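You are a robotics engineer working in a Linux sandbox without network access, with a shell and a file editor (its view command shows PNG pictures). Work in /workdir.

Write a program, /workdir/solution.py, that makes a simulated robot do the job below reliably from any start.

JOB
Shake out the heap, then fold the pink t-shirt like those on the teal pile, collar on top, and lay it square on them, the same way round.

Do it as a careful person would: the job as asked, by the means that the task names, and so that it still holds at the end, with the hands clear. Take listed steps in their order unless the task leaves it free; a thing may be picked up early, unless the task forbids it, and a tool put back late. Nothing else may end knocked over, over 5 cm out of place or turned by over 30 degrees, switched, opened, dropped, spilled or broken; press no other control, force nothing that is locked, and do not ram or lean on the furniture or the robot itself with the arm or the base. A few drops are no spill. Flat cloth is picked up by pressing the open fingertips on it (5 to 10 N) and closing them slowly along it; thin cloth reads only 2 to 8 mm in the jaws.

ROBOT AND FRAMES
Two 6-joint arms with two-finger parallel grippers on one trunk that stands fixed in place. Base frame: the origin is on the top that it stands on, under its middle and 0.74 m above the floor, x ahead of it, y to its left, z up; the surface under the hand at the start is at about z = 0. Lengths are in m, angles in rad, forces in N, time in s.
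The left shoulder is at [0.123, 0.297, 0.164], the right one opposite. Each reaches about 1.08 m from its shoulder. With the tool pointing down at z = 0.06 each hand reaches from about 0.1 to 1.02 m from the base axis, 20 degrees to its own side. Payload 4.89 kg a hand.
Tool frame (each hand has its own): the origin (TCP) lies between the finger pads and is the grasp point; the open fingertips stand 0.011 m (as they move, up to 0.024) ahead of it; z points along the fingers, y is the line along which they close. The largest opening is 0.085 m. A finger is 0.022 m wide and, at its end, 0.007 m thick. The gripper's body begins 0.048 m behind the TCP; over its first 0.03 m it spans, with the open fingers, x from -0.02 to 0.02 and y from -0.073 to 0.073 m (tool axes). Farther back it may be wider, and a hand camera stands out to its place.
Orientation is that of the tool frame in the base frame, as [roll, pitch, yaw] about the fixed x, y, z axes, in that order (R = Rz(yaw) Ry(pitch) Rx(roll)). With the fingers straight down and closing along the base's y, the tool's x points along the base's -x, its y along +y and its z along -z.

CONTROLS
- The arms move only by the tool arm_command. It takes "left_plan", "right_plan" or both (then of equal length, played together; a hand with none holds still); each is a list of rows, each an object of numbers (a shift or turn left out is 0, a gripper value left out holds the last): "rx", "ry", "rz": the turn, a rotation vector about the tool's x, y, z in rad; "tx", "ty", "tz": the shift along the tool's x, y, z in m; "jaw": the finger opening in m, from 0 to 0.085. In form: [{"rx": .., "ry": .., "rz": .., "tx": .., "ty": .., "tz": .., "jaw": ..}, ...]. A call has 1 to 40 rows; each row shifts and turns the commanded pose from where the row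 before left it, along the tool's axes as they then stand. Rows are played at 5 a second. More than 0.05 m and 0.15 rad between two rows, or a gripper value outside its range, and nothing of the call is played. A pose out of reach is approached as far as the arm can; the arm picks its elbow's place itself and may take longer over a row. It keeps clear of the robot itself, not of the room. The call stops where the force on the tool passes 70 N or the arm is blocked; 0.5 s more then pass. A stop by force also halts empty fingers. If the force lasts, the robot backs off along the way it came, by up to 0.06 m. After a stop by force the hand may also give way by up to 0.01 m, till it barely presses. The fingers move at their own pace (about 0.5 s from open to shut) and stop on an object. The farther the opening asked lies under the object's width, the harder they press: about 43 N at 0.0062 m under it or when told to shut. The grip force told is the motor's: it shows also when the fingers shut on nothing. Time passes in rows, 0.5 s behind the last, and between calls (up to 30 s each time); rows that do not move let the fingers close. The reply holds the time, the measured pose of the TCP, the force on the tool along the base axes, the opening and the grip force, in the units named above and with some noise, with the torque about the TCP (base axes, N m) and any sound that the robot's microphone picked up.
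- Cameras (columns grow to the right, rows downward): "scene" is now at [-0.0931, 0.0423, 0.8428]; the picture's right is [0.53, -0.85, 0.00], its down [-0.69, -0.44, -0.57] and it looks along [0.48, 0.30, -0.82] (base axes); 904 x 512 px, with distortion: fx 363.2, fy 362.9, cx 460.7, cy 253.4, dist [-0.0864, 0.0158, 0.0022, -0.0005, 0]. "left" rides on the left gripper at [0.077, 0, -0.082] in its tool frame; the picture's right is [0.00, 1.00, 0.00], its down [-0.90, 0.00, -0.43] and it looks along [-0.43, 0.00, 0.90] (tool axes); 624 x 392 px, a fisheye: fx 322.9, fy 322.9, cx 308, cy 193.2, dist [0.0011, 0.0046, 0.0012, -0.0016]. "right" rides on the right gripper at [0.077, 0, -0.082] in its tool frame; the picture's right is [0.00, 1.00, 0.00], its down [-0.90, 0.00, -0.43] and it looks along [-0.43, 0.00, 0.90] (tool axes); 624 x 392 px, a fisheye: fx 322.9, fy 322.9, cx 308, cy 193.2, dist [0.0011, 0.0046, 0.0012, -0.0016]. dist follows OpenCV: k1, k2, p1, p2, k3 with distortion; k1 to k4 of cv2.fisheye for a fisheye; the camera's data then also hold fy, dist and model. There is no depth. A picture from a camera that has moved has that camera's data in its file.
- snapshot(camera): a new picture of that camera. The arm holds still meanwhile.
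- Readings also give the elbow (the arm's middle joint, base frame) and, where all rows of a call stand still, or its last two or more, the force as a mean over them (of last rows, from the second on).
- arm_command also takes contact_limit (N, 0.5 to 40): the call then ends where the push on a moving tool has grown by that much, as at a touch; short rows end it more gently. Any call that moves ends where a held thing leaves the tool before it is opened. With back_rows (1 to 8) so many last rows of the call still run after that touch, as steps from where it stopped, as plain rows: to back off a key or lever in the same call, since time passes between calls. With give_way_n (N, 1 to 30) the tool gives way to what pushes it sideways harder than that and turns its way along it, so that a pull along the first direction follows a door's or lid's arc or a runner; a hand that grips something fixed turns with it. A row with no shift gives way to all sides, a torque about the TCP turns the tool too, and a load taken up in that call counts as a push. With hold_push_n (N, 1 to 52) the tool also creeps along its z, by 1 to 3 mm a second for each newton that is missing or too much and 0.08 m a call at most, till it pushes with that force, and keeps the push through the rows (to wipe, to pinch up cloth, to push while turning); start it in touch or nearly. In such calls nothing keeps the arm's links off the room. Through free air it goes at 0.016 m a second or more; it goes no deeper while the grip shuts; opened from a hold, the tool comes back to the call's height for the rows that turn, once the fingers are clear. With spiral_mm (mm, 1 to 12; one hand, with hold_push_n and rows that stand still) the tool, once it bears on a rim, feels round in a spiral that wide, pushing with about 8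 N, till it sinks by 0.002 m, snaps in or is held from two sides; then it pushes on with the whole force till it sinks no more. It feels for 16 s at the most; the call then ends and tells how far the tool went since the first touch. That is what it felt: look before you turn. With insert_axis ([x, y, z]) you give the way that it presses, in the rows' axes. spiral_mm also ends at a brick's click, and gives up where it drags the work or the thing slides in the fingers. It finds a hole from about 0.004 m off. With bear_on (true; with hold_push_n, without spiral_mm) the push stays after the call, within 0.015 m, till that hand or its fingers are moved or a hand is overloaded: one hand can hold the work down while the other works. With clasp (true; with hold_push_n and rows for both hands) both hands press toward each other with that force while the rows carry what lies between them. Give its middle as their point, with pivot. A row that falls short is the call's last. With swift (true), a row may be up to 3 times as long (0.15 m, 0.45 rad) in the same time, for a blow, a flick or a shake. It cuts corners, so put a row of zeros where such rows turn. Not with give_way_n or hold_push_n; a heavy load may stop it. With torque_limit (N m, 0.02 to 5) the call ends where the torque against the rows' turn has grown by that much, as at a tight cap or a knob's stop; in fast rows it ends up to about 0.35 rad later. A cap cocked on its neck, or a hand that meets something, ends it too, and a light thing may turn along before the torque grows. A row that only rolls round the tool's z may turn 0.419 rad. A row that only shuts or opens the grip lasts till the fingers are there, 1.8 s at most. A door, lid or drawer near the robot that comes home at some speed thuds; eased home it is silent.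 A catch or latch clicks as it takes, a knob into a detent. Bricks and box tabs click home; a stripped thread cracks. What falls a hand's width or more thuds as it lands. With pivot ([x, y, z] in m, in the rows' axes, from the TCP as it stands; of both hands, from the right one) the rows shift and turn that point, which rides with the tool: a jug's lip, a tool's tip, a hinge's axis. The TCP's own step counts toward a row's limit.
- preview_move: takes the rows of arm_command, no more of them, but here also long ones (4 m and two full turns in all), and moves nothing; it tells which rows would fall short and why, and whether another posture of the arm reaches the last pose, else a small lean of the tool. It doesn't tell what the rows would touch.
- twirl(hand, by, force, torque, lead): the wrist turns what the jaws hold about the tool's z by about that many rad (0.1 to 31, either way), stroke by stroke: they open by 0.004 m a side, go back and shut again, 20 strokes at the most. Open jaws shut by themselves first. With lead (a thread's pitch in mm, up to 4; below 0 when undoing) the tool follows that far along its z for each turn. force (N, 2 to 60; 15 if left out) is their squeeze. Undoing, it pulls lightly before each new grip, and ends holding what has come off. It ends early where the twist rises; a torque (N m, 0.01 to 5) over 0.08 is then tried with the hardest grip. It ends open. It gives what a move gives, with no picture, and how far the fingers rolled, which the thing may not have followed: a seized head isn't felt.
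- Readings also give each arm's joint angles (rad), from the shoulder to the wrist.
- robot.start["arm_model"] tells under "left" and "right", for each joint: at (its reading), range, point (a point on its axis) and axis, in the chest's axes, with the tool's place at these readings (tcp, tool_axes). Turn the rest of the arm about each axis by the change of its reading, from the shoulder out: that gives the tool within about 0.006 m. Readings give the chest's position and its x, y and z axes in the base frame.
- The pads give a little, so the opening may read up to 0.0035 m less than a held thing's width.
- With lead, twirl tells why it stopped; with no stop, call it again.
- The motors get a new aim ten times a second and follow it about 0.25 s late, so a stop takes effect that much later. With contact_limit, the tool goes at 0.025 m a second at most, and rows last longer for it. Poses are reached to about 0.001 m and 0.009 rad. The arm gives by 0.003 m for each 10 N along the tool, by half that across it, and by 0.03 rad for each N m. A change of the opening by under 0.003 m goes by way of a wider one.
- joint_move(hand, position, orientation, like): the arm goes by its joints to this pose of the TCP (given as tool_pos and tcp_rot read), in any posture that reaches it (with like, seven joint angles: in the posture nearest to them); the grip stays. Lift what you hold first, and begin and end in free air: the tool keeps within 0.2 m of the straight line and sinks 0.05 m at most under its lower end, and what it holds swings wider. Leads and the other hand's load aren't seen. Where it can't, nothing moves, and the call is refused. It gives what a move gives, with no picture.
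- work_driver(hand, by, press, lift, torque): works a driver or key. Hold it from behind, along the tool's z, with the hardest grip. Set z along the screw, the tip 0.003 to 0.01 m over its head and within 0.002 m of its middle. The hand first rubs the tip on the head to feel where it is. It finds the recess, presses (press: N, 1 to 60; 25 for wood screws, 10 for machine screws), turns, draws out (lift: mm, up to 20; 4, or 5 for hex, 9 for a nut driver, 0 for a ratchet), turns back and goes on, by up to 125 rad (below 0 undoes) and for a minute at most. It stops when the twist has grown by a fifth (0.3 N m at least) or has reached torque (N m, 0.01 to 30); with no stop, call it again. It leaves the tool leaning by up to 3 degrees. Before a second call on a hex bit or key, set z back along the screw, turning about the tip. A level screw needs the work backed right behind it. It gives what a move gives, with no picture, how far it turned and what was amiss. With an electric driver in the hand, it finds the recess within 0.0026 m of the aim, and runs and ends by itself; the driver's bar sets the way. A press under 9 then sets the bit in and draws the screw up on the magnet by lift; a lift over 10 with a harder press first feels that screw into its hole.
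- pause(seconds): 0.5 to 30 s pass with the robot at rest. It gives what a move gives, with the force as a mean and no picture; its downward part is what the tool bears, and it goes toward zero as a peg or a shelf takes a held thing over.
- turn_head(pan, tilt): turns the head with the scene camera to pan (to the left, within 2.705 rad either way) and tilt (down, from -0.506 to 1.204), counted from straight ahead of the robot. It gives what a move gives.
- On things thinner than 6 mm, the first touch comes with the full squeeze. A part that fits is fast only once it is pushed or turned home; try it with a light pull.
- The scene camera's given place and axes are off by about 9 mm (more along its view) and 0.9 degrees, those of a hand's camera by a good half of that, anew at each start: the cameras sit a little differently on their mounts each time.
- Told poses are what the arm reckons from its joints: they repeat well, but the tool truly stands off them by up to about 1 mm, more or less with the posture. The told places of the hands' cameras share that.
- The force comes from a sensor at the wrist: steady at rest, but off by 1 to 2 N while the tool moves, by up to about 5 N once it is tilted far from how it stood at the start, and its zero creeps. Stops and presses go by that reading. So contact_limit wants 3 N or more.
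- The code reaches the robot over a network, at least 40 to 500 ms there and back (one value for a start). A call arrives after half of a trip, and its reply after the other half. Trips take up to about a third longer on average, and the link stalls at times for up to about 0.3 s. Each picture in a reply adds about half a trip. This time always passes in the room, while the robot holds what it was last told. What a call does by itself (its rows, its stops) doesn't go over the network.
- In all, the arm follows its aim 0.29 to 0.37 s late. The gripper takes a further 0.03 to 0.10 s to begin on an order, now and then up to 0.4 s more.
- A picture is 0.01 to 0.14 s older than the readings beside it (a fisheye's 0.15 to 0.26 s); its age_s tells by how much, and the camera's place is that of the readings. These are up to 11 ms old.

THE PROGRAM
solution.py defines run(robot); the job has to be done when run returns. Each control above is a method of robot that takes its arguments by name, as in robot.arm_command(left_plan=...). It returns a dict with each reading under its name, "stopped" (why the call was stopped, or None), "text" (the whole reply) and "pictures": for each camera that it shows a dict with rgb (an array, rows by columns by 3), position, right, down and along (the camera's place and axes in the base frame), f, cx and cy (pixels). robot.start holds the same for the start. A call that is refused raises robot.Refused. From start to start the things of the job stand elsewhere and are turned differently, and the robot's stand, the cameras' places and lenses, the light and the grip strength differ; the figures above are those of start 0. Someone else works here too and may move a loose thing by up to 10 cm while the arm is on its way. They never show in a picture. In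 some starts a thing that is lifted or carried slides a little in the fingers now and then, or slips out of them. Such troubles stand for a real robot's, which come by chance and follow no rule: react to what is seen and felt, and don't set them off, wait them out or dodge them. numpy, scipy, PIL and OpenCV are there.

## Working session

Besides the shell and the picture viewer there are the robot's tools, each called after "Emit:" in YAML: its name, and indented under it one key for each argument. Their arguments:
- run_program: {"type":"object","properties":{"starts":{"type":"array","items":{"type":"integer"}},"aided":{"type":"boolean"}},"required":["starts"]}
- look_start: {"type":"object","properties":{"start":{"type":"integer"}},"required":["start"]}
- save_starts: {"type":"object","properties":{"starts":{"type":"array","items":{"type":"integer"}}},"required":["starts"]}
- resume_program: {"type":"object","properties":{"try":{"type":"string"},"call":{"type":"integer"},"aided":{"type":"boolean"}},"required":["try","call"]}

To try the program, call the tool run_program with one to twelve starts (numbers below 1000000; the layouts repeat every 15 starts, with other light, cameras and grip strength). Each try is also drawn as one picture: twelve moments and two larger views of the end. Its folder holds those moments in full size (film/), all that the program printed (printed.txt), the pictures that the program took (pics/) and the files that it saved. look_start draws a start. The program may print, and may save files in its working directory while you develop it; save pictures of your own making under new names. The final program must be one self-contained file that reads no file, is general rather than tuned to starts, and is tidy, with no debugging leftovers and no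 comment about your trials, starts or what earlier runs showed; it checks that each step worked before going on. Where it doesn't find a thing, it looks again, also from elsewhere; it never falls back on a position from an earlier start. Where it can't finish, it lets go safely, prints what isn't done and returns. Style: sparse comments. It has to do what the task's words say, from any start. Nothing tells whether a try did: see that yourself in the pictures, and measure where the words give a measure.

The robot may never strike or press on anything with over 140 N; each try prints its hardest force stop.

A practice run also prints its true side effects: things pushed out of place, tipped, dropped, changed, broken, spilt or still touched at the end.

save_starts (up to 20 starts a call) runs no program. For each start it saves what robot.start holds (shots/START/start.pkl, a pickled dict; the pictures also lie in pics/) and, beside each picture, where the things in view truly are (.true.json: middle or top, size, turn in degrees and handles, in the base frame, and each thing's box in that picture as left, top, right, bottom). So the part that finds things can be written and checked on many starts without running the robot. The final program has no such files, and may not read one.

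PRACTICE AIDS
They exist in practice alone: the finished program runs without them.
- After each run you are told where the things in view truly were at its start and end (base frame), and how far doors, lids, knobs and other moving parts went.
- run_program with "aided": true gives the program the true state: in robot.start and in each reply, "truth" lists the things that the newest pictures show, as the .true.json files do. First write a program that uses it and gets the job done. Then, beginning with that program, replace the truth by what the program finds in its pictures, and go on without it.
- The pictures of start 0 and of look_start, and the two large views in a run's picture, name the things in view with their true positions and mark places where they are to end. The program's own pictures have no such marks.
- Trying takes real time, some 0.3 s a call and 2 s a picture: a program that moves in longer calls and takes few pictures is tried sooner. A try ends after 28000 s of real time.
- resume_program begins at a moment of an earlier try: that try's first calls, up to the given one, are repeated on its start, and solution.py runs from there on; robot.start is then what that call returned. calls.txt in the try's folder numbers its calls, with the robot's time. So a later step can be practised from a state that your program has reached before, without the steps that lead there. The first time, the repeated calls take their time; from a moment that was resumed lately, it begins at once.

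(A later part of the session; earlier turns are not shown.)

```bash
cd /workdir/dev; ls; ls src; wc -l src/*; cat build.sh; cat src/p0_head.py src/p6_job.py
```

```text
base0.py
build.sh
cal.py
e1.py
e10.py
e11.py
e2.py
e3.py
e4.py
e5.py
e6.py
e7.py
e8.py
e9.py
ed.py
ev.py
fin.py
flat.py
geo.py
hang.py
hems.py
kin.py
lays.py
lib.py
looks.py
mock.py
mocks.sh
packets.py
sheet.py
show.py
sm.py
src
src_016
src_020
src_023
src_023pre
src_026
src_027
src_028
src_029
src_031
strip.py
t.py
t2.py
tables.pkl
tstack.py
us.py
vs.py
why.py
x1.py
zoom.py
p0_head.py
p1_arm.py
p2_plan.py
p3_vision.py
p4_cloth.py
p5_hands.py
p6_job.py
z_dev.py
   72 src/p0_head.py
   76 src/p1_arm.py
  209 src/p2_plan.py
  107 src/p3_vision.py
  200 src/p4_cloth.py
  110 src/p5_hands.py
  737 src/p6_job.py
  260 src/z_dev.py
 1771 total
cd /workdir/dev; cat src/p[0-9]*.py > ../solution.py
if [ "$1" != final ]; then cat src/z_dev.py >> ../solution.py; [ -n "$1" ] && echo "$1" >> ../solution.py; fi
python -m py_compile ../solution.py; rm -rf ../__pycache__
"""Shakes out a pink t-shirt, folds it and lays it on the teal pile.

A hand's state is (x, y, z, yaw, tilt, roll): the point between its fingertips, the heading that its
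camera looks toward, a lean about the closing line and a lean across it. Index 0 is left, 1 is right.
"""
import contextlib
import itertools
from collections import namedtuple

import cv2
import numpy as np
from scipy import linalg, ndimage, optimize
from scipy.spatial.transform import Rotation

SIDES = ("left", "right")
UP = np.array([0.0, 0.0, 1.0])
TIP = 0.02
STEPS = 45  # how many steps may lead up to one stacking
TIDINESS = (0.8, 0.85, 0.9, 1.0, 1.0)  # what each stacking in turn has to meet


class Trouble(Exception):
    """A step didn't work."""


class Unfinished(Exception):
    """Trying on is of no use."""


class NoWay(Trouble):
    """No route was found; nothing has moved."""


def unit(v):
    return v / (np.linalg.norm(v, axis=-1, keepdims=True) + 1e-12)


def dot(a, b):
    return np.sum(a * b, axis=-1)


def wrap(angle):
    return (angle + np.pi) % (2 * np.pi) - np.pi


def heading(v):
    return np.arctan2(v[..., 1], v[..., 0])


def toward(angle):
    return np.stack([np.cos(angle), np.sin(angle)], -1)


def by_cost(options):
    return sorted(options, key=lambda option: option[0])


def place(pose, points):
    """Points given as (along, to the left) of a pose (x, y, heading), in the base frame."""
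    points = np.asarray(points, float)
    return pose[:2] + points[..., :1] * toward(pose[2]) + points[..., 1:] * toward(pose[2] + np.pi / 2)


def local(pose, points):
    d = np.asarray(points, float) - pose[:2]
    return np.stack([d @ toward(pose[2]), d @ toward(pose[2] + np.pi / 2)], -1)


def box(along, across, n=5):
    return np.stack(np.meshgrid(np.linspace(*along, n), np.linspace(*across, n)), -1).reshape(-1, 2)


# ---------------------------------------------------------------- the job

BOTH = np.array([True, True])
FLIPS = np.pi * np.array([(0, 0), (0, 1), (1, 0), (1, 1)])
TOUCH, HOVER, DRAG = 0.012, 0.13, 0.025
TUCK, TOES, PACES, MID, SLOPE = 0.0, (0.25, 0.25), (0.03, 0.025), 0.0825, 0.015
HEM_SPAN = 2 * HALF_WIDTH - 0.04
LANDING = np.array([-0.194, 0])  # where the hands set the fold down, in the pile's frame


def line_of(points):
    """The heading from the left hand's point to the right hand's, counted so that the arms don't cross on the way."""
    return wrap(heading(points[1, :2] - points[0, :2]) + np.pi / 2) - np.pi / 2


def span_of(points):
    return np.linalg.norm(points[1, :2] - points[0, :2])


def moved(aim, shift=(0, 0), z=None):
    aim = aim.copy()
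    aim[:, :2] += shift
    aim[:, 2] = aim[:, 2] if z is None else z
    return aim


def splayed(aim):
    """Hands that are close together lean apart, so that their bodies have room."""
    facing = np.cos(aim[:, 3] - heading(aim[::-1, :2] - aim[:, :2]))
    aim[:, 4] = facing * max(0.14 - span_of(aim), 0) / 0.24
    return aim


def firmness(used, firm):
    return np.where(np.array(used)[:, None], firm, FREE)


class Job:
    def __init__(self, robot):
        self.hands = Hands(robot)
        self.table = self.planner = self.pile = self.spots = self.shirt_at = self.laid = None
        self.released, self.landing = np.full((2, 2), np.inf), LANDING
        self.folded, self.heading, self.barred = [], None, []
        self.calibrated = self.doubted = self.stacked = False
        self.steps = self.failures = self.shakes = self.lifts = self.hem_lifts = self.stackings = 0

    # -- looking

    def panorama(self, pans=(2.0, 1.0, 0.0, -1.0, -2.0)):
        pictures = []
        for pan in pans:
            self.hands.call("turn_head", pan=pan, tilt=1.1)
            pictures.append(self.hands.picture("scene"))
        return pictures

    def survey(self):
        pictures = self.panorama()
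        self.table = Table([View(p, self.hands.balls(), (0, 0), 1.2, 0.008, 0) for p in pictures])
        self.planner = Planner(self.hands.arms, self.table)
        first = [self.hands.robot.start["pictures"][side] for side in SIDES]
        self.shirt_at = self.glimpse(pictures + first, View.pink)
        self.find_pile(self.glimpse(pictures, View.teal))
        middle = place(self.table.pose, self.table.extent.mean(1))
        self.hands.call("turn_head", pan=float(heading(middle - POST[3, :2])), tilt=1.0)

    def glimpse(self, pictures, colour):
        """Roughly where the largest patch of a colour lies on the table."""
        views = [View(p, self.hands.balls(), (0.1, 0), 1.0, 0.008, 0.03) for p in pictures]
        on_table = self.table.past(views[0].xy).max(-1) < (0.05 if colour is View.pink else -0.04)
        patches = [Patch.find(view, colour(view) & on_table, 0.002) for view in views]
        return max((p for p in patches if p), key=lambda p: p.area).centre if any(patches) else None

    def search_points(self):
        points = place(self.table.pose, box(*(self.table.extent + [0.2, -0.2]), 3))
        return sorted(points, key=lambda p: np.linalg.norm(p - [0.4, 0]))

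    def resting(self):
        """Places for an idle hand: where it is, or drawn in toward its base."""
        now = self.hands.state
        now[:, 2], now[:, 4:] = np.maximum(now[:, 2], 0.25), 0
        swings = np.array([-0.5, 0.3, 1.0, 1.6])[:, None] * [1, -1]
        return [now] + [self.hands.unwound(np.c_[self.hands.bases + 0.34 * toward(s), [0.4, 0.4], s, np.zeros((2, 2))])
                        for s in swings]

    def look(self, target, radius, height, z, turns, eyes=(0, 1)):
        """A view of a place from straight above, by whichever hand and turn gets there most easily."""
        rests, options = self.resting(), []
        for i in eyes:
            used, out = np.arange(2) == i, heading(target - self.hands.bases[i])
            firm, sight = firmness(used, np.array([4, 4, 4, 0.3, 1.5, 1.5])), (*target, radius, i)
            for yaw, slant in [(out + turn, 0) for turn in turns] + [(out, 0.35)]:
                eye = np.array([0, 0, 0, yaw, slant - 0.25, 0])
                axes = tool_pose(eye)[1]
                eye[:3] = np.r_[target - height * np.tan(slant) * toward(yaw), height] + axes @ [-0.077, 0, 0.082 + TIP]
                for rest in rests:
                    aim = self.hands.unwound(np.where(used[:, None], eye, rest))
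                    extra = 0.004 * ((aim - rests[0]) ** 2 @ [10, 10, 10, 1, 0, 0]).sum() + 0.5 * slant
                    options.append((extra, i, knot(aim, firm, floor=0.2, sight=sight)))
        costs = self.planner.judge([[k] for _, _, k in options]) + [extra for extra, _, _ in options]
        best = (options[n] for n in np.argsort(costs)[:16])
        routes = ((i, Route(k.aim, k.firm, floor=0.2, sight=k.sight)) for _, i, k in best)
        i, route = self.choose(routes, "look from above", wanted=1)
        self.hands.move(route.states[1:], jaws=(0.03, 0.03), step=0.045)
        self.hands.open(np.arange(2) == i, 0.085)
        return View(self.hands.picture(SIDES[i]), self.hands.balls(), target, radius + 0.14, z=z)

    def calibrate(self):
        """Sees the shirt with each hand turned two ways; its seeming shift tells that camera's error."""
        self.calibrated = True
        for i in range(2):
            patches, axes = [], []
            for side in (-1, 1):
                with contextlib.suppress(NoWay):
                    view = self.look(self.shirt_at, 0.26, 0.6, 0.006, side * np.array([1.0, 1.4]), [i])
                    patches.append(Patch.find(view, view.pink()))
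                    axes.append(self.hands.level_axes(i))
            if len(patches) == 2 and all(patch and patch.cut < 0.25 for patch in patches):
                shift, turn = patches[0].shift_from(patches[1]), axes[0] - axes[1]
                if np.linalg.norm(shift) < 0.03:
                    self.hands.camera_errors[i] = np.linalg.solve(turn.T @ turn + 0.15 * np.eye(2), shift @ turn)

    def find(self, name, guess, colour, radius, height, z, **areas):
        """The whole outline of a thing; where it isn't seen whole, looks again, also from elsewhere."""
        targets, best, tries = [] if guess is None else [guess], None, 0
        others = iter(self.search_points())
        while tries < 3:
            target = targets.pop() if targets else next(others, None)
            if target is None:
                break
            try:
                view = self.look(target, radius, height, z, 0.5 * tries + np.arange(-2, 3) * np.pi / 3)
            except NoWay:
                continue
            on_table = self.table.past(view.xy).max(-1) < (0.08 if colour is View.pink else 0)
            patch = Patch.find(view, colour(view) & on_table, **areas)
            if patch:
                if patch.cut < 0.06 and np.linalg.norm(patch.centre - target) < 0.5 * radius:
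                    return patch
                best, tries = min(best or patch, patch, key=lambda p: p.cut), tries + 1
                targets.append(patch.centre)
        if not best:
            raise Trouble(f"the {name} wasn't found")
        return best

    def find_pile(self, guess):
        pose, misfit = pile_pose(self.find("pile", guess, View.teal, 0.16, 0.5, PILE_TOP, least=0.015, most=0.08))
        if self.pile is None or misfit < 0.004:
            self.pile = pose

    def find_shirt(self):
        cloth = self.find("shirt", self.shirt_at, View.pink, 0.26, 0.6, 0.006)
        self.shirt_at = cloth.centre
        return cloth

    def still_there(self, cloth, used):
        """From just above it: whether the cloth lies as it was seen."""
        inside = ndimage.binary_erosion(cloth.plain & cloth.mask, iterations=int(0.022 / cloth.view.step))
        for side, state in itertools.compress(zip(SIDES, self.hands.state), used):
            view = View(self.hands.picture(side), self.hands.balls(), state, 0.1, 0.003)
            wood = view.seen & (abs(view.hue - 36) < 14) & (view.saturation > 0.2) & (view.value > 0.2)
            gone, come = wood & (cloth.view.at(inside, view.xy) > 0.5), view.pink() & (cloth.outside(view.xy) > 0.05)
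            if gone.sum() + come.sum() > 0.06 * view.seen.sum():
                return False
        return True

    # -- room to work

    def off_pile(self, points):
        return (abs(local(self.pile, points) + [0.108, 0]) - [0.115, 0.095]).max(-1)

    def crowding(self, points):
        """How far the worst of these points on the table intrudes on an edge, the pile or the robot."""
        feet = np.vstack([self.hands.bases, [0, 0]])
        robot = 0.13 - np.linalg.norm(points[..., None, :] - feet, axis=-1).min(-1)
        edge, pile = self.table.past(points).max(-1) + 0.025, 0.025 - self.off_pile(points)
        return np.max([edge, pile, robot], 0).max(-1, initial=0)

    def roomy(self, shape, each):
        """For every heading, the few best poses for a shape on the table, each with a cost."""
        centres = place(self.table.pose, box(*self.table.extent, 40))
        awkward = ((np.linalg.norm(centres[:, None] - self.hands.bases, axis=-1) - 0.5) ** 2).sum(1)
        for turn in self.table.pose[2] + np.arange(0, 2 * np.pi, np.pi / 8):
            points = place(np.array([0, 0, turn]), shape)
            origins = centres - points.mean(0)
            costs = (15 * self.crowding(origins[:, None] + points)) ** 2
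            order = costs + awkward + 0.3 * (centres[:, 0] < 0.15)
            for _ in range(each):
                k = order.argmin()
                order[np.linalg.norm(centres - centres[k], axis=1) < 0.06] = np.inf
                yield costs[k], np.r_[origins[k], turn]

    def grip(self, points, z, closing, flips=None):
        """Both hands upright at two points, closing along a heading, their cameras on the given or easier side."""
        aim = np.c_[points, z + np.zeros(2), closing + np.pi / 2 + np.zeros(2), np.zeros((2, 2))]
        aim[:, 3] += np.pi * (np.cos(aim[:, 3] - heading(points - self.hands.bases)) < 0) if flips is None else flips
        return self.hands.unwound(aim)

    def side_points(self, pose, side):
        return place(pose, [(along, side * fold_line(along)) for along in (-0.05, -0.38)])

    def folding_costs(self, poses):
        sides = [[knot(self.grip(self.side_points(pose, side)[::order], TOUCH, pose[2] + np.pi / 2), CREASE)]
                 for pose in poses for side in (1, -1) for order in (1, -1)]
        left = 0.043 * np.sign(np.cos(self.pile[2]))
        halves = []
        for pose in poses:
            points = place(pose, [(-HALF_LINE, left), (-HALF_LINE, -left)])
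            aim = self.grip(points, TOUCH, pose[2])
            aim[:, 3] = heading(points[::-1] - points)
            halves.append([knot(splayed(aim), CREASE), knot(moved(aim, 0.2 * toward(pose[2]), 0.28), TRACK)])
        poses = np.array(poses)
        costs = (wrap(poses[:, 2] - self.pile[2]) / 2) ** 4
        for pose in self.barred:
            costs += 3 * np.exp(-((wrap(poses - pose) / [0.1, 0.1, 0.4]) ** 2).sum(1))
        return costs + self.planner.judge(sides).reshape(-1, 2, 2).min(2).sum(1) + self.planner.judge(halves)

    def find_spots(self):
        """Poses in which the spread shirt has room and can be folded."""
        spots = by_cost(self.roomy(np.vstack([SHIRT, box((-LENGTH, -0.03), (-0.15, 0.15))]), 3))[:30]
        costs = self.folding_costs([pose for _, pose in spots]) + [cost for cost, _ in spots]
        self.spots = [(costs[k], spots[k][1]) for k in np.argsort(costs) if costs[k] < costs.min() + 1.0]

    # -- routes

    def transit(self, goal):
        """A route for the empty hands to a goal: straight, or else by way of their resting places."""
        now, rests = self.hands.state, self.resting()[2:4]
        detours = [[]] + [[rest] for rest in rests]
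        detours += [[np.where(idle, rest, now), np.where(idle, rest, goal)]
                    for rest in rests for idle in np.eye(2)[..., None]]
        for detour in detours:
            route = Route(now)
            for via in detour:
                route.to(via, FREE, floor=HOVER)
            if self.planner.plan(route.to(goal, FIXED, FREE, floor=HOVER - 0.01)):
< truncated lines 380-591 >
...34 if exact else 0.0015, deep=exact)
        self.follow(route, "pinch", "top", BOTH)
        span = min(self.stretch(span + 0.04 if exact else 0.5), 0.45)
        self.shake(BOTH, toward(lay[2]))
        if exact:
            lays = [(0, lay)] + lays[order]
        else:
            lays = self.near_lays(self.free_lays(BOTH, span, depth, [lay[3]]), self.hands.state, span)
        self.put_down(BOTH, lays, span, depth)

    def lift_one(self, cloth, point):
        """Takes the cloth by one point, shakes it out and lays it down lengthwise."""
        points, depth, options = self.table.within(np.array([point, point])), 0.48, []
        grips = [self.corner_grip(points, heading(point - cloth.centre) + np.pi / 2, flips) for flips in FLIPS[::3]]
        for used in np.eye(2, dtype=bool):
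            aims = [np.where(used[:, None], grip, self.resting()[0]) for grip in grips]
            costs = self.planner.judge([[knot(aim, firmness(used, CORNER))] for aim in aims])
            if costs.min() < 0.6:
                lays = self.free_lays(used, 0, depth)[:4]
                options += [(cost + more, used, aim, lay) for cost, aim in zip(costs, aims) for more, lay in lays]
        routes = (((used, lay), self.lifting(aim, used, cloth, lay, 0, depth))
                  for _, used, aim, lay in by_cost(options))
        (used, lay), route = self.choose(routes, "lift the shirt")
        self.take(route, used, cloth, 0.035, 0.0015, deep=False)
        self.follow(route, "pinch", "top", used)
        self.shake(used, toward(lay[2]))
        self.put_down(used, [(0, lay)], 0, depth)

    def lift_hem(self, cloth, corners):
        """Lays the shirt by its hem where it can be folded, or on the way there. The same face stays up:
        turned over by its hem, it would pleat."""
        points = np.array([cloth.inset(corner, 0.026) for corner in corners])

        def final(order):
            lays = [(cost, np.r_[place(spot, [0.015 - LENGTH, 0]), spot[2] + np.pi, -order])
                    for cost, spot in self.spots]
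            ranked = self.rank_lays(lays, BOTH, HEM_SPAN, LENGTH)
            return [(cost, lay) for cost, lay in ranked if cost < self.spots[0][0] + 2]

        def part_way(order):
            return self.free_lays(BOTH, HEM_SPAN, LENGTH, [-order], by_hem=True)

        try:
            self.lift_two(cloth, points, HEM_SPAN, LENGTH, final, exact=True)
        except NoWay:
            self.lift_two(cloth, points, HEM_SPAN, LENGTH, part_way, exact=True)

    def lift_pair(self, cloth, corners, depth, turn_over):
        points = np.array([cloth.inset(corner, depth) for corner in corners])
        first_left = np.sin(heading(points[0] - points[1]) - heading(points.mean(0) - cloth.centre)) > 0
        side = 1 if first_left != turn_over else -1
        self.lift_two(cloth, points, 0.42, 0.38, lambda order: self.free_lays(BOTH, 0.42, 0.38, [side * order]))

    def lift_corners(self, cloth, pose, misfit):
        """Takes the shirt by its sleeves or else by far corners that weren't just held, and lays it front up."""
        corners, shares = cloth.corners()
        trailing = np.zeros(len(corners)) if self.laid is None else -local(self.laid, corners)[:, 0]
        just_held = np.linalg.norm(corners[:, None] - self.released, axis=-1).min(1) < 0.07
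        luck = self.planner.random.uniform(0, 0.03 * min(self.lifts, 5), len(corners))

        def promise(pair):
            jutting = (luck - 0.2 * shares)[pair].sum()
            return span_of(corners[pair]) + trailing[pair].max() + jutting - just_held[pair].all()

        pairs = sorted(map(list, itertools.combinations(range(len(corners)), 2)), key=promise, reverse=True)
        front_up = shows_print(cloth)
        choices = [(corners[pair], turn_over) for pair in pairs[:2] for turn_over in (not front_up, front_up)]
        if misfit < 2:
            choices.insert(0, (cloth.nearest(place(pose, SLEEVES)), not front_up))
        depth = 0.018 + 0.008 * (self.failures % 3)
        for pair, turn_over in choices:
            with contextlib.suppress(NoWay):
                return self.lift_pair(cloth, pair, depth, turn_over)
        for corner in corners[np.argsort(shares - trailing - luck)[:3]]:
            with contextlib.suppress(NoWay):
                return self.lift_one(cloth, cloth.inset(corner, depth))
        raise Trouble("the shirt is out of reach")

    def lies_flat(self, cloth, pose, misfit):
        """Whether the shirt is spread front up. Pleats show as a shirt that is too short. After many shakes a little
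        more is allowed, such as a sleeve that stays tucked under."""
        allowed = np.interp(self.shakes, (4, 10), (1, 1.5))
        return misfit < allowed and shows_print(cloth, pose) and hem_shortfall(cloth, pose) < 0.015 * allowed

    def find_hem(self, cloth, pose, misfit):
        """The corners of the hem, left first, if it shows and lifting it promises to help."""
        nearly = misfit < 1.6 and shows_print(cloth, pose) and hem_shortfall(cloth, pose) < 0.02 and self.hem_lifts < 3
        if nearly or self.lies_flat(cloth, pose, misfit):
            return cloth.nearest(place(pose, mirrored([(-LENGTH, HALF_WIDTH + 0.02)])))
        for off, pose, ends in hem_poses(cloth) * (self.hem_lifts == 0):
            if off < (0.018 if self.laid is not None and np.cos(pose[2] - self.laid[2]) > 0.6 else 0.011):
                return ends

    def spread(self, cloth, pose, misfit):
        """One step toward a flat shirt."""
        hem = self.find_hem(cloth, pose, misfit)
        self.shakes += 1
        with contextlib.suppress(NoWay):
            if hem is not None:
                self.lift_hem(cloth, hem)
                self.hem_lifts += 1
                return
        self.hem_lifts = 0
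        self.lift_corners(cloth, pose, misfit)
        self.lifts += 1

    # -- folding

    def creasing(self, points, closing):
        """The ways to pinch a fold line at two points, easiest first."""
        aims = [splayed(self.grip(points[::order], TOUCH, closing, flips)) for order in (1, -1) for flips in FLIPS]
        costs = self.planner.judge([[knot(aim, CREASE)] for aim in aims])
        costs += [self.twist_cost(aim) for aim in aims]
        return [aims[k] for k in np.argsort(costs) if costs[k] < 1.5]

    def set_down(self, route, aim, out, z):
        """Extends a route: brings a held fold down to aim, then strokes it flat outward."""
        route.to(moved(aim, -0.06 * out, z + 0.04), LAND).to(moved(aim, z=z), LAND * [1, 1, 1, 2, 1, 2], mark="down")
        route.to(moved(aim, 0.03 * out, z + 0.004), NEAR).to(moved(aim, 0.04 * out, z + HOVER), LOOSE, mark="away")

    def allow_for_lean(self, route):
        """Cloth leaves leaning fingers aslant, so the last part of the route is shifted to make up for that."""
        if self.planner.plan(route):
            for k in range(route.marks["top"], len(route.knots)):
                fingers = tool_pose(route.states[min(k, route.marks["down"])])[1][:, :2, 2]
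                route.knots[k].aim[:, :2] -= 0.025 * fingers.mean(0)
        return route

    def let_go(self, route):
        self.hands.open(BOTH, 0.022)
        self.follow(route, "down", "away", step=0.02)

    def fold_side(self, cloth, pose, side):
        """Lifts the fold line till the side hangs free, then lowers it outward so that the side goes under.
        The hands toe in, which tucks the two ends under further."""
        out = side * toward(pose[2] + np.pi / 2)

        def routes():
            for aim in self.creasing(self.side_points(pose, side) - TUCK * len(self.folded) * out, heading(out)):
                route = self.approach(aim, BOTH, CREASE).to(moved(aim, -0.01 * out, 0.05), NEAR)
                toed = aim.copy()
                toed[:, 3] -= TOES[len(self.folded)] * side * np.sign(local(pose, aim[:, :2])[:, 0] + HALF_LINE)
                route.to(moved(toed, -0.15 * out, 0.165), TRACK, mark="top")
                self.set_down(route, moved(toed, -0.012 * out), out, 0.02)
                yield None, route

        route = self.choose(routes(), "fold a side")[1]
        self.take(route, BOTH, cloth, 0.045, 0.0028, deep=True)
        self.folded, self.heading = self.folded + [side], pose[2]
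        self.follow(route, "pinch", "down", BOTH, step=0.03)
        self.let_go(route)

    def stack(self, cloth, pose):
        """Lifts the strip by its middle, so that it hangs doubled, and trails it onto the pile."""
        (left,), (right,) = cloth.edges(pose, -HALF_LINE)
        middle, span = (left + right) / 2, max(left - right - 0.094, 0.085)
        points = place(pose, [(-HALF_LINE, middle + span / 2), (-HALF_LINE, middle - span / 2)])
        ahead, back = toward(pose[2]), -toward(self.pile[2])

        def routes():
            for aim in self.creasing(points, pose[2]):
                side = np.sign(local(pose, aim[0, :2])[1] - middle)
                ends = place(self.pile, self.landing + [(0, side * span / 2), (0, -side * span / 2)])
                route = self.approach(aim, BOTH, CREASE).to(moved(aim, 0.01 * ahead, 0.05), NEAR)
                route.to(moved(aim, 0.17 * ahead, 0.22), TRACK).to(moved(aim, 0.17 * ahead, 0.30), CARRY, span=span)
                self.swing(route, BOTH, ends - 0.25 * back, 0.29, 0.22, "top")
                end = moved(route.end, 0.25 * back)
                route.to(moved(end, -0.19 * back, 0.235), LAND, hang=0.17)
                self.set_down(route, end, back, PILE_TOP + 0.028)
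                yield None, self.allow_for_lean(route)

        route = self.choose(routes(), "carry the shirt to the pile")[1]
        self.take(route, BOTH, cloth, 0.05, 0.004, deep=True)
        self.folded = []
        self.follow(route, "pinch", "top", BOTH, step=PACES[0])
        self.follow(route, "top", "down", BOTH, step=PACES[1])
        self.shirt_at, self.stackings = place(self.pile, [-0.11, 0]), self.stackings + 1
        self.steps = self.shakes = self.lifts = self.hem_lifts = 0
        self.let_go(route)
        self.stacked = True

    def ready(self, cloth, pose, misfit):
        """Whether the shirt lies flat and front up where it can be folded."""
        return self.lies_flat(cloth, pose, misfit) and self.folding_costs([pose])[0] < self.spots[0][0] + 1.5

    def fold(self, cloth, pose):
        """The next fold. Where the arms can't make it, the shirt is to be spread anew in another pose."""
        if len(self.folded) == 2:
            self.find_pile(place(self.pile, [-0.11, 0]))
        try:
            if len(self.folded) == 2:
                self.stack(cloth, pose)
            else:
                self.fold_side(cloth, pose, -self.folded[0] if self.folded else 1)
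        except NoWay:
            self.folded, self.barred = [], self.barred + [pose]
            self.find_spots()
            raise

    def unstack(self, cloth):
        """Takes the shirt off the pile again by its shoulders. The next stacking is to make up for its offset."""
        error = cloth.bounds(self.pile) - PILE_BOUNDS
        if abs(error).max() < 0.03:
            self.landing = LANDING - np.clip(LANDING - self.landing + 0.6 * error.mean(0), -0.012, 0.012)
        pose = np.r_[cloth.centre, self.pile[2]]
        try:
            self.lift_two(cloth, place(pose, mirrored([(0.065, 0.06)])), 0.12, LENGTH,
                          lambda order: self.free_lays(BOTH, 0.12, LENGTH, [order]), exact=True)
        except NoWay:
            self.lift_one(cloth, place(pose, (0.05, 0)))

    # -- all together

    def recover(self):
        """Lays down what the hands still hold, lets go and lifts them clear."""
        for depth in (0.4, 0.25, 0.1):
            used = self.hands.holding
            if (self.hands.state[used, 2] > 0.15).any():
                span = span_of(self.hands.state) * used.all()
                with contextlib.suppress(Trouble):
                    self.hands.open(~used, 0.03)
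                    return self.put_down(used, self.free_lays(used, span, depth, (1, -1)), span, depth)
        self.hands.open(BOTH, 0.03)
        now = self.hands.state
        raised = moved(now, z=np.maximum(now[:, 2], HOVER + 0.03))
        route = Route(now).to(raised, LOOSE)
        self.hands.move(route.states[1:] if self.planner and self.planner.plan(route) else [raised], contact_limit=15)

    def teal_in(self, view):
        mask = view.teal() & (self.table.past(view.xy).max(-1) < -0.04)
        return view.xy[ndimage.binary_opening(mask, iterations=4)]

    def lies_neatly(self, cloth):
        """Whether the shirt on the pile is tidy and keeps off the arms' square feet."""
        clear = abs(cloth.outline[:, None] - self.hands.bases).max(-1).min() > 0.083
        return untidiness(cloth, self.pile, self.teal_in(cloth.view)) < TIDINESS[self.stackings - 1] and clear

    def step(self):
        """Looks at the shirt and does what is next; returns True once it lies neatly on the pile."""
        if self.stackings and self.off_pile(self.shirt_at) < -0.04:
            cloth = self.find("shirt", self.shirt_at, View.pink, 0.16, 0.5, PILE_TOP + 0.02)
            self.shirt_at = cloth.centre
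            if self.stacked and self.lies_neatly(cloth):
                return True
            if self.stackings == len(TIDINESS):
                raise Unfinished("the shirt lies on the pile, but not neatly")
            if self.off_pile(cloth.centre) < -0.04:
                return self.unstack(cloth)
        cloth = self.find_shirt()
        teal = self.teal_in(cloth.view)
        if (self.off_pile(teal) > 0.05).sum() > 200:
            self.find_pile(teal.mean(0))
            self.find_spots()
        if not self.calibrated and cloth.area > 0.08:
            self.calibrate()
            cloth = self.find_shirt()
        if self.folded:
            pose, misfit = shirt_pose(cloth, self.folded, self.heading + np.array([-0.5, 0, 0.5]))
            if misfit > 1.5 or not folded_straight(cloth, pose, self.folded):
                self.folded = []
        if not self.folded:
            pose, misfit = shirt_pose(cloth)
        if self.folded or self.ready(cloth, pose, misfit):
            self.fold(cloth, pose)
        else:
            self.spread(cloth, pose, misfit)
        return False

    def work(self):
        while self.steps < STEPS:
            self.steps += 1
            try:
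                if not self.spots:
                    self.survey()
                    self.find_spots()
                if self.step():
                    return
            except (Trouble, ValueError) as trouble:
                print("Trying again:", trouble)
                self.failures += 1
                with contextlib.suppress(Trouble):
                    self.recover()
        raise Unfinished("the shirt doesn't lie neatly folded on the pile")


def run(robot):
    try:
        Job(robot).work()
        print("The shirt lies folded on the pile.")
    except Unfinished as reason:
        print("Not done:", reason)
```

```bash
cd /workdir/dev; cat src/p4_cloth.py src/p5_hands.py
```

```text
# ---------------------------------------------------------------- shapes

def mirrored(half):
    half = np.array(half, float)
    return np.vstack([half, half[::-1] * [1, -1]])


def along_line(corners, step=0.012):
    return np.vstack([np.linspace(a, b, int(np.linalg.norm(b - a) / step) + 1, endpoint=False)
                      for a, b in zip(corners[:-1], corners[1:])] + [corners[-1:]])


# A shirt's pose lies midway between the collar's two peaks and heads out of the collar.
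LENGTH, HALF_WIDTH = 0.435, 0.154
HALF_LINE = 0.22
SHIRT = mirrored([(-0.017, 0.02), (0, 0.054), (-0.034, 0.111), (-0.075, 0.222), (-0.168, 0.196),
                  (-0.172, HALF_WIDTH), (-LENGTH, HALF_WIDTH)])
NECKLINE = along_line(mirrored([(-0.017, 0.02), (0, 0.054), (-0.016, 0.08)])[[2, 1, 0, 5, 4, 3]], 0.006)
SHOULDERS = mirrored(along_line(np.array([(-0.02, 0.087), (-0.034, 0.111), (-0.042, 0.135)])))
FLANKS = mirrored(along_line(np.array([(-0.21, HALF_WIDTH), (0.04 - LENGTH, HALF_WIDTH)])))
HEM = along_line(np.array([(-LENGTH, 0.13), (-LENGTH, -0.13)]))
SLEEVES = mirrored([(-0.07, 0.24)])
PRINT = np.array([-0.148, 0.005])
FOLDED = mirrored([(-0.012, 0.02), (0, 0.05), (-0.024, 0.088), (-0.208, 0.087), (-0.217, 0.075)])
PILE_BOUNDS = np.array([(-0.221, -0.095), (0.004, 0.095)])
PILE_TOP = 0.04


class Patch:
    """One connected area in a view."""

    def __init__(self, view, mask):
        self.view, self.plain = view, mask
        self.mask = ndimage.binary_fill_holes(ndimage.binary_closing(mask, iterations=2) | mask)
        self.area = self.mask.sum() * view.step ** 2
        self.centre = view.xy[self.mask].mean(0)
        contours = cv2.findContours(self.mask.astype(np.uint8), cv2.RETR_EXTERNAL, cv2.CHAIN_APPROX_NONE)[0]
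        outline = max(contours, key=len)
        self.outline = view.xy[outline[:, 0, 1], outline[:, 0, 0]]
        inner, outer = ndimage.distance_transform_edt(self.mask), ndimage.distance_transform_edt(~self.mask)
        self.distance = (np.where(self.mask, 0.5 - inner, outer - 0.5) * view.step).astype(np.float32)
        hidden = ~ndimage.binary_erosion(view.seen, iterations=2)
        self.cut = hidden[outline[:, 0, 1], outline[:, 0, 0]].mean()

    @classmethod
    def find(cls, view, mask, least=0.004, most=0.3):
        labels = ndimage.label(ndimage.binary_opening(mask, iterations=1))[0]
        areas = np.bincount(labels.ravel())[1:] * view.step ** 2
        areas[areas > most] = 0
        return cls(view, labels == areas.argmax() + 1) if len(areas) and areas.max() > least else None

    def outside(self, points):
        return self.view.at(self.distance, points)

    def fit(self, points, pose, weights=1.0):
        """The pose near the given one that brings these points onto the outline."""
        return optimize.least_squares(lambda p: weights * self.outside(place(p, points)), pose, loss="soft_l1",
                                      f_scale=0.004, x_scale=[1, 1, 5], max_nfev=40).x

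    def misfit(self, points, pose):
        return np.sqrt(np.mean(self.outside(place(pose, points)) ** 2))

    def shift_from(self, other):
        """How far it seems to have moved since another view."""
        both = ndimage.binary_erosion(self.view.seen & other.view.seen, iterations=12)
        points = other.outline[self.view.at(both, other.outline) > 0.5][::4]
        return self.fit(points - other.centre, np.r_[other.centre, 0])[:2] - other.centre

    def nearest(self, points):
        return self.outline[np.linalg.norm(self.outline - points[:, None], axis=-1).argmin(1)]

    def inset(self, point, depth):
        """From a corner, a little way into the cloth."""
        near = self.mask & (np.linalg.norm(self.view.xy - point, axis=-1) < 0.045)
        return point + depth * unit((self.view.xy[near].mean(0) if near.any() else self.centre) - point)

    def corners(self):
        """The outline's jutting points and how much of a small disc round each is cloth."""
        size = int(0.03 / self.view.step)
        disc = cv2.getStructuringElement(cv2.MORPH_ELLIPSE, (2 * size + 1,) * 2).astype(np.float32)
        share = self.view.at(cv2.filter2D(self.mask.astype(np.float32), -1, disc / disc.sum()), self.outline)
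        picked = []
        for k in np.argsort(share):
            if share[k] < 0.43 or len(picked) < 3:
                if all(np.linalg.norm(self.outline[k] - self.outline[j]) > 0.045 for j in picked):
                    picked.append(k)
        return self.outline[picked], share[picked]

    def bounds(self, pose):
        points = local(pose, self.outline)
        return np.array([points.min(0), points.max(0)])

    def edges(self, pose, along, width=0.012):
        """The left and right edge at these distances along a pose."""
        points = local(pose, self.outline)
        bands = [points[abs(points[:, 0] - a) < width, 1] for a in np.atleast_1d(along)]
        return np.array([(band.max(), band.min()) if len(band) else (0, 0) for band in bands]).T


def fold_line(along):
    """How far from the middle a side is folded. The lines close in toward the hem, which widens as it hangs."""
    return MID + SLOPE * (along + 0.22)


def with_folds(points, folded):
    points = points.copy()
    for side in folded:
        points[:, 1] = side * np.minimum(side * points[:, 1], fold_line(points[:, 0]) + 0.003)
    return points


def shirt_pose(cloth, folded=(), turns=np.arange(12) * np.pi / 6):
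    """The best pose of a spread shirt with these sides (1 left, -1 right) folded under, and by how much its
    worst part misses, in units of what is allowed."""
    shape, shoulders, flanks, hem = (with_folds(part, folded) for part in (SHIRT, SHOULDERS, FLANKS, HEM))
    points = np.vstack([NECKLINE, shoulders, flanks, hem])
    weights = np.repeat([1.5, 1, 1, 0.4], [len(NECKLINE), len(shoulders), len(flanks), len(hem)])
    weights[points[:, 1] != np.vstack([NECKLINE, SHOULDERS, FLANKS, HEM])[:, 1]] = 0.3
    found = []
    for turn in turns:
        pose = np.r_[cloth.centre + 0.21 * toward(turn), turn]
        pose = cloth.fit(points, np.r_[place(pose, [0, -flanks[:, 1].mean()]), turn], weights)
        stray = max(-cv2.pointPolygonTest(shape.astype(np.float32), p, True) for p in local(pose, cloth.outline[::4]))
        found.append((max(cloth.misfit(NECKLINE, pose) / 0.007, cloth.misfit(shoulders, pose) / 0.014,
                          cloth.misfit(flanks, pose) / (0.018 if folded else 0.011), cloth.misfit(hem, pose) / 0.03,
                          stray / 0.035), pose))
    return min(found, key=lambda f: f[0] - 0.5 * shows_print(cloth, f[1]))[::-1]


def hem_shortfall(cloth, pose):
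    return cloth.outside(place(pose, HEM)).mean()


def folded_straight(cloth, pose, folded):
    """Whether the edges on these sides run along their fold lines."""
    along = np.linspace(-0.06, 0.06 - LENGTH, 7)
    edges = cloth.edges(pose, along)
    return all(abs(side * edges[int(side < 0)] - fold_line(along)).max() < 0.02 for side in folded)


def hem_poses(cloth):
    """Shirt poses whose hem and lower flanks follow the outline, each with its misfit and its two corners."""
    points = np.vstack([HEM, FLANKS[FLANKS[:, 0] < -0.28]])
    corners, found = cloth.corners()[0], []
    for a, b in itertools.permutations(corners, 2):
        turn = heading(a - b) - np.pi / 2
        if 0.23 < np.linalg.norm(a - b) < 0.35 and (cloth.centre - a) @ toward(turn) > 0.06:
            pose = cloth.fit(points, np.r_[(a + b) / 2 + LENGTH * toward(turn), turn])
            ends = place(pose, [(-LENGTH, HALF_WIDTH), (-LENGTH, -HALF_WIDTH)])
            off = np.linalg.norm(ends - [a, b], axis=1).mean()
            found.append((cloth.misfit(points, pose) + 0.2 * off, pose, np.array([a, b])))
    return by_cost(found)


def flowers(cloth):
    """The points of the print on the shirt's front, as far as it shows."""
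    return cloth.view.xy[cloth.mask & ~cloth.plain & cloth.view.seen & (cloth.view.value > 0.25)]


def on_chest(points, pose):
    points = local(pose, points)
    return points[abs(points - PRINT).max(1) < 0.09]


def shows_print(cloth, pose=None):
    """Whether the print shows: on the shirt's chest or, with no pose given, anywhere."""
    points = flowers(cloth) if pose is None else on_chest(flowers(cloth), pose)
    return len(points) * cloth.view.step ** 2 > 8e-4


def untidiness(cloth, pile, teal):
    """By how much the worst measure of the shirt on the pile misses, in units of what is allowed."""
    if not shows_print(cloth, pile):
        return np.inf
    bounds = cloth.bounds(pile)
    sides = np.abs(cloth.edges(pile, np.linspace(bounds[0, 0] + 0.02, bounds[1, 0] - 0.04, 12), 0.008))
    corners = [(along, across) for along in (bounds[0, 0], bounds[1, 0] - 0.02) for across in bounds[:, 1]]
    edge_error, size_error = abs(bounds - PILE_BOUNDS).max(), abs(np.diff(bounds - PILE_BOUNDS, axis=0)).max()
    jutting, narrowing = (sides.max(1) - np.median(sides, 1)).max(), PILE_BOUNDS[1, 1] - sides.min()
    rounding, uncovered = cloth.outside(place(pile, corners)).max(), cloth.outside(teal).max(initial=0)
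    lopsided = abs(on_chest(flowers(cloth), pile)[:, 1].mean() - PRINT[1] - local(pile, cloth.centre)[1])
    return max(edge_error / 0.022, size_error / 0.02, jutting / 0.015, narrowing / 0.025, rounding / 0.035,
               uncovered / 0.035, lopsided / 0.015)


def pile_pose(pile):
    """The pose of the top shirt of the pile, and its misfit."""
    points = along_line(np.vstack([FOLDED, FOLDED[:1]]), 0.006)
    grey = np.log(pile.view.rgb.sum(-1) + 1)
    lines = np.abs(ndimage.gaussian_laplace(grey, 0.003 / pile.view.step))
    arc = toward(np.linspace(0.65, 1.35, 15) * np.pi)
    neck = np.vstack([arc * [r, 0.05] for r in np.linspace(0.03, 0.075, 8)])
    found = []
    for turn in np.arange(0, 2 * np.pi, np.pi / 4):
        pose = pile.fit(points, np.r_[pile.centre + 0.112 * toward(turn), turn])
        here, opposite = (pile.view.at(lines, place(pose, p)).mean() for p in (neck, -neck - [0.217, 0]))
        found.append((pile.misfit(points, pose) - 0.001 * np.clip(np.log(here / opposite), -1, 1), pose))
    return by_cost(found)[0][::-1]


# ---------------------------------------------------------------- moving

class Hands:
    """The robot with its latest readings."""

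    def __init__(self, robot):
        self.robot, self.reading = robot, dict(robot.start)
        self.arms = [Arm(robot.start["arm_model"][side], np.array(robot.start["chest position"])) for side in SIDES]
        self.bases = np.array([arm.base[:2] for arm in self.arms])
        self.camera_errors = np.zeros((2, 2))

    def call(self, control, **arguments):
        try:
            reply = getattr(self.robot, control)(**arguments)
        except self.robot.Refused as refusal:
            raise Trouble(f"{control} was refused: {refusal}")
        self.reading.update(reply)
        return reply

    def unwound(self, states):
        states = np.array(states, float)
        states[:, 3] -= [arm.winding(state) for arm, state in zip(self.arms, states)]
        return states

    @property
    def state(self):
        states = []
        for side in SIDES:
            axes = Rotation.from_euler("xyz", self.reading[side + "_tcp_rot"]).as_matrix()
            angles = Rotation.from_matrix(axes * [-1, 1, -1]).as_euler("ZYX") * [1, -1, 1]
            states.append(np.r_[self.reading[side + "_tool_pos"] + TIP * axes[:, 2], angles])
        return self.unwound(states)

    @property
    def openings(self):
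        return np.array([self.reading[side + "_finger_gap"] for side in SIDES])

    @property
    def holding(self):
        return (self.openings > 0.0005) & (self.openings < 0.016)

    def balls(self):
        found = [POST]
        for arm, state, opening in zip(self.arms, self.state, self.openings):
            tcp, axes = tool_pose(state)
            found.append(np.delete(np.c_[arm.solve(state)[2], Arm.RADII], Arm.FINGERS, 0))
            found += [np.r_[tcp + axes @ [0, y * (opening / 2 + 0.005), z], 0.013]
                      for y in (-1, 1) for z in (0.006, -0.004, -0.014, -0.026)]
        return np.vstack(found)

    def picture(self, camera):
        picture = dict(self.call("snapshot", camera=camera)["pictures"][camera])
        if camera in SIDES:
            i = SIDES.index(camera)
            picture["position"] = picture["position"] - np.r_[self.level_axes(i) @ self.camera_errors[i], 0]
        return picture

    def level_axes(self, i):
        return tool_pose(self.state[i])[1][:2, :2]

    def rows(self, states):
        tcp, axes = tool_pose(np.array([self.state, *states]))
        back = np.swapaxes(axes[:-1], -1, -2)
        shifts = (back @ np.diff(tcp, axis=0)[..., None])[..., 0]
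        turns = Rotation.from_matrix((back @ axes[1:]).reshape(-1, 3, 3)).as_rotvec().reshape(-1, 2, 3)
        return [[dict(zip(("tx", "ty", "tz", "rx", "ry", "rz"), map(float, row))) for row in rows]
                for rows in np.swapaxes(np.dstack([shifts, turns]), 0, 1)]

    def within_reach(self, states):
        left, right = self.rows(states[np.unique(np.linspace(1, len(states) - 1, 40).round().astype(int))])
        left[0]["jaw"] = right[0]["jaw"] = 0.03
        try:
            return "short" not in self.robot.preview_move(left_plan=left, right_plan=right)["text"]
        except self.robot.Refused:
            return True

    def move(self, states, jaws=(None, None), step=0.04, **options):
        """Goes through these states; returns True if it ended early at a touch that was asked for."""
        last, fine = self.state, []
        for state in states:
            turn = abs(state - last)[:, 3:].sum(1).max()
            count = int(max((np.linalg.norm((state - last)[:, :3], axis=1).max() + TIP * turn) / step, turn / 0.14)) + 1
            fine += [last + (state - last) * (k + 1) / count for k in range(count)]
            last = state
        for k in range(0, len(fine), 40):
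            plans = self.rows(fine[k:k + 40])
            for plan, jaw in zip(plans, jaws):
                if jaw is not None:
                    plan[0]["jaw"] = jaw
            reply = self.call("arm_command", left_plan=plans[0], right_plan=plans[1], **options)
            if reply["stopped"] and "contact_limit" in options:
                return True
            if reply["stopped"] or np.linalg.norm((self.state - fine[k:k + 40][-1])[:, :3], axis=1).max() > 0.02:
                raise Trouble(f"a move ended early: {reply['stopped'] or 'out of reach'}")
        return False

    def command(self, used, rows, **options):
        return self.call("arm_command", **{side + "_plan": rows for side, u in zip(SIDES, used) if u}, **options)

    def open(self, used, opening):
        if used.any():
            self.command(used, [{"jaw": opening}])

    def pinch(self, used, opening, deep):
        """Presses the open fingertips on the cloth and closes them along it; a deep pinch gathers every layer."""
        jaws = np.r_[np.linspace(opening, 0, 9 if deep else 5)[1:], 0, 0]
        closing = [{"jaw": float(jaw), "rz": 0.012 * (-1) ** k} for k, jaw in enumerate(jaws)]
        self.command(used, [{"jaw": opening}] * (2 + deep) + closing, hold_push_n=10 if deep else 7)
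```

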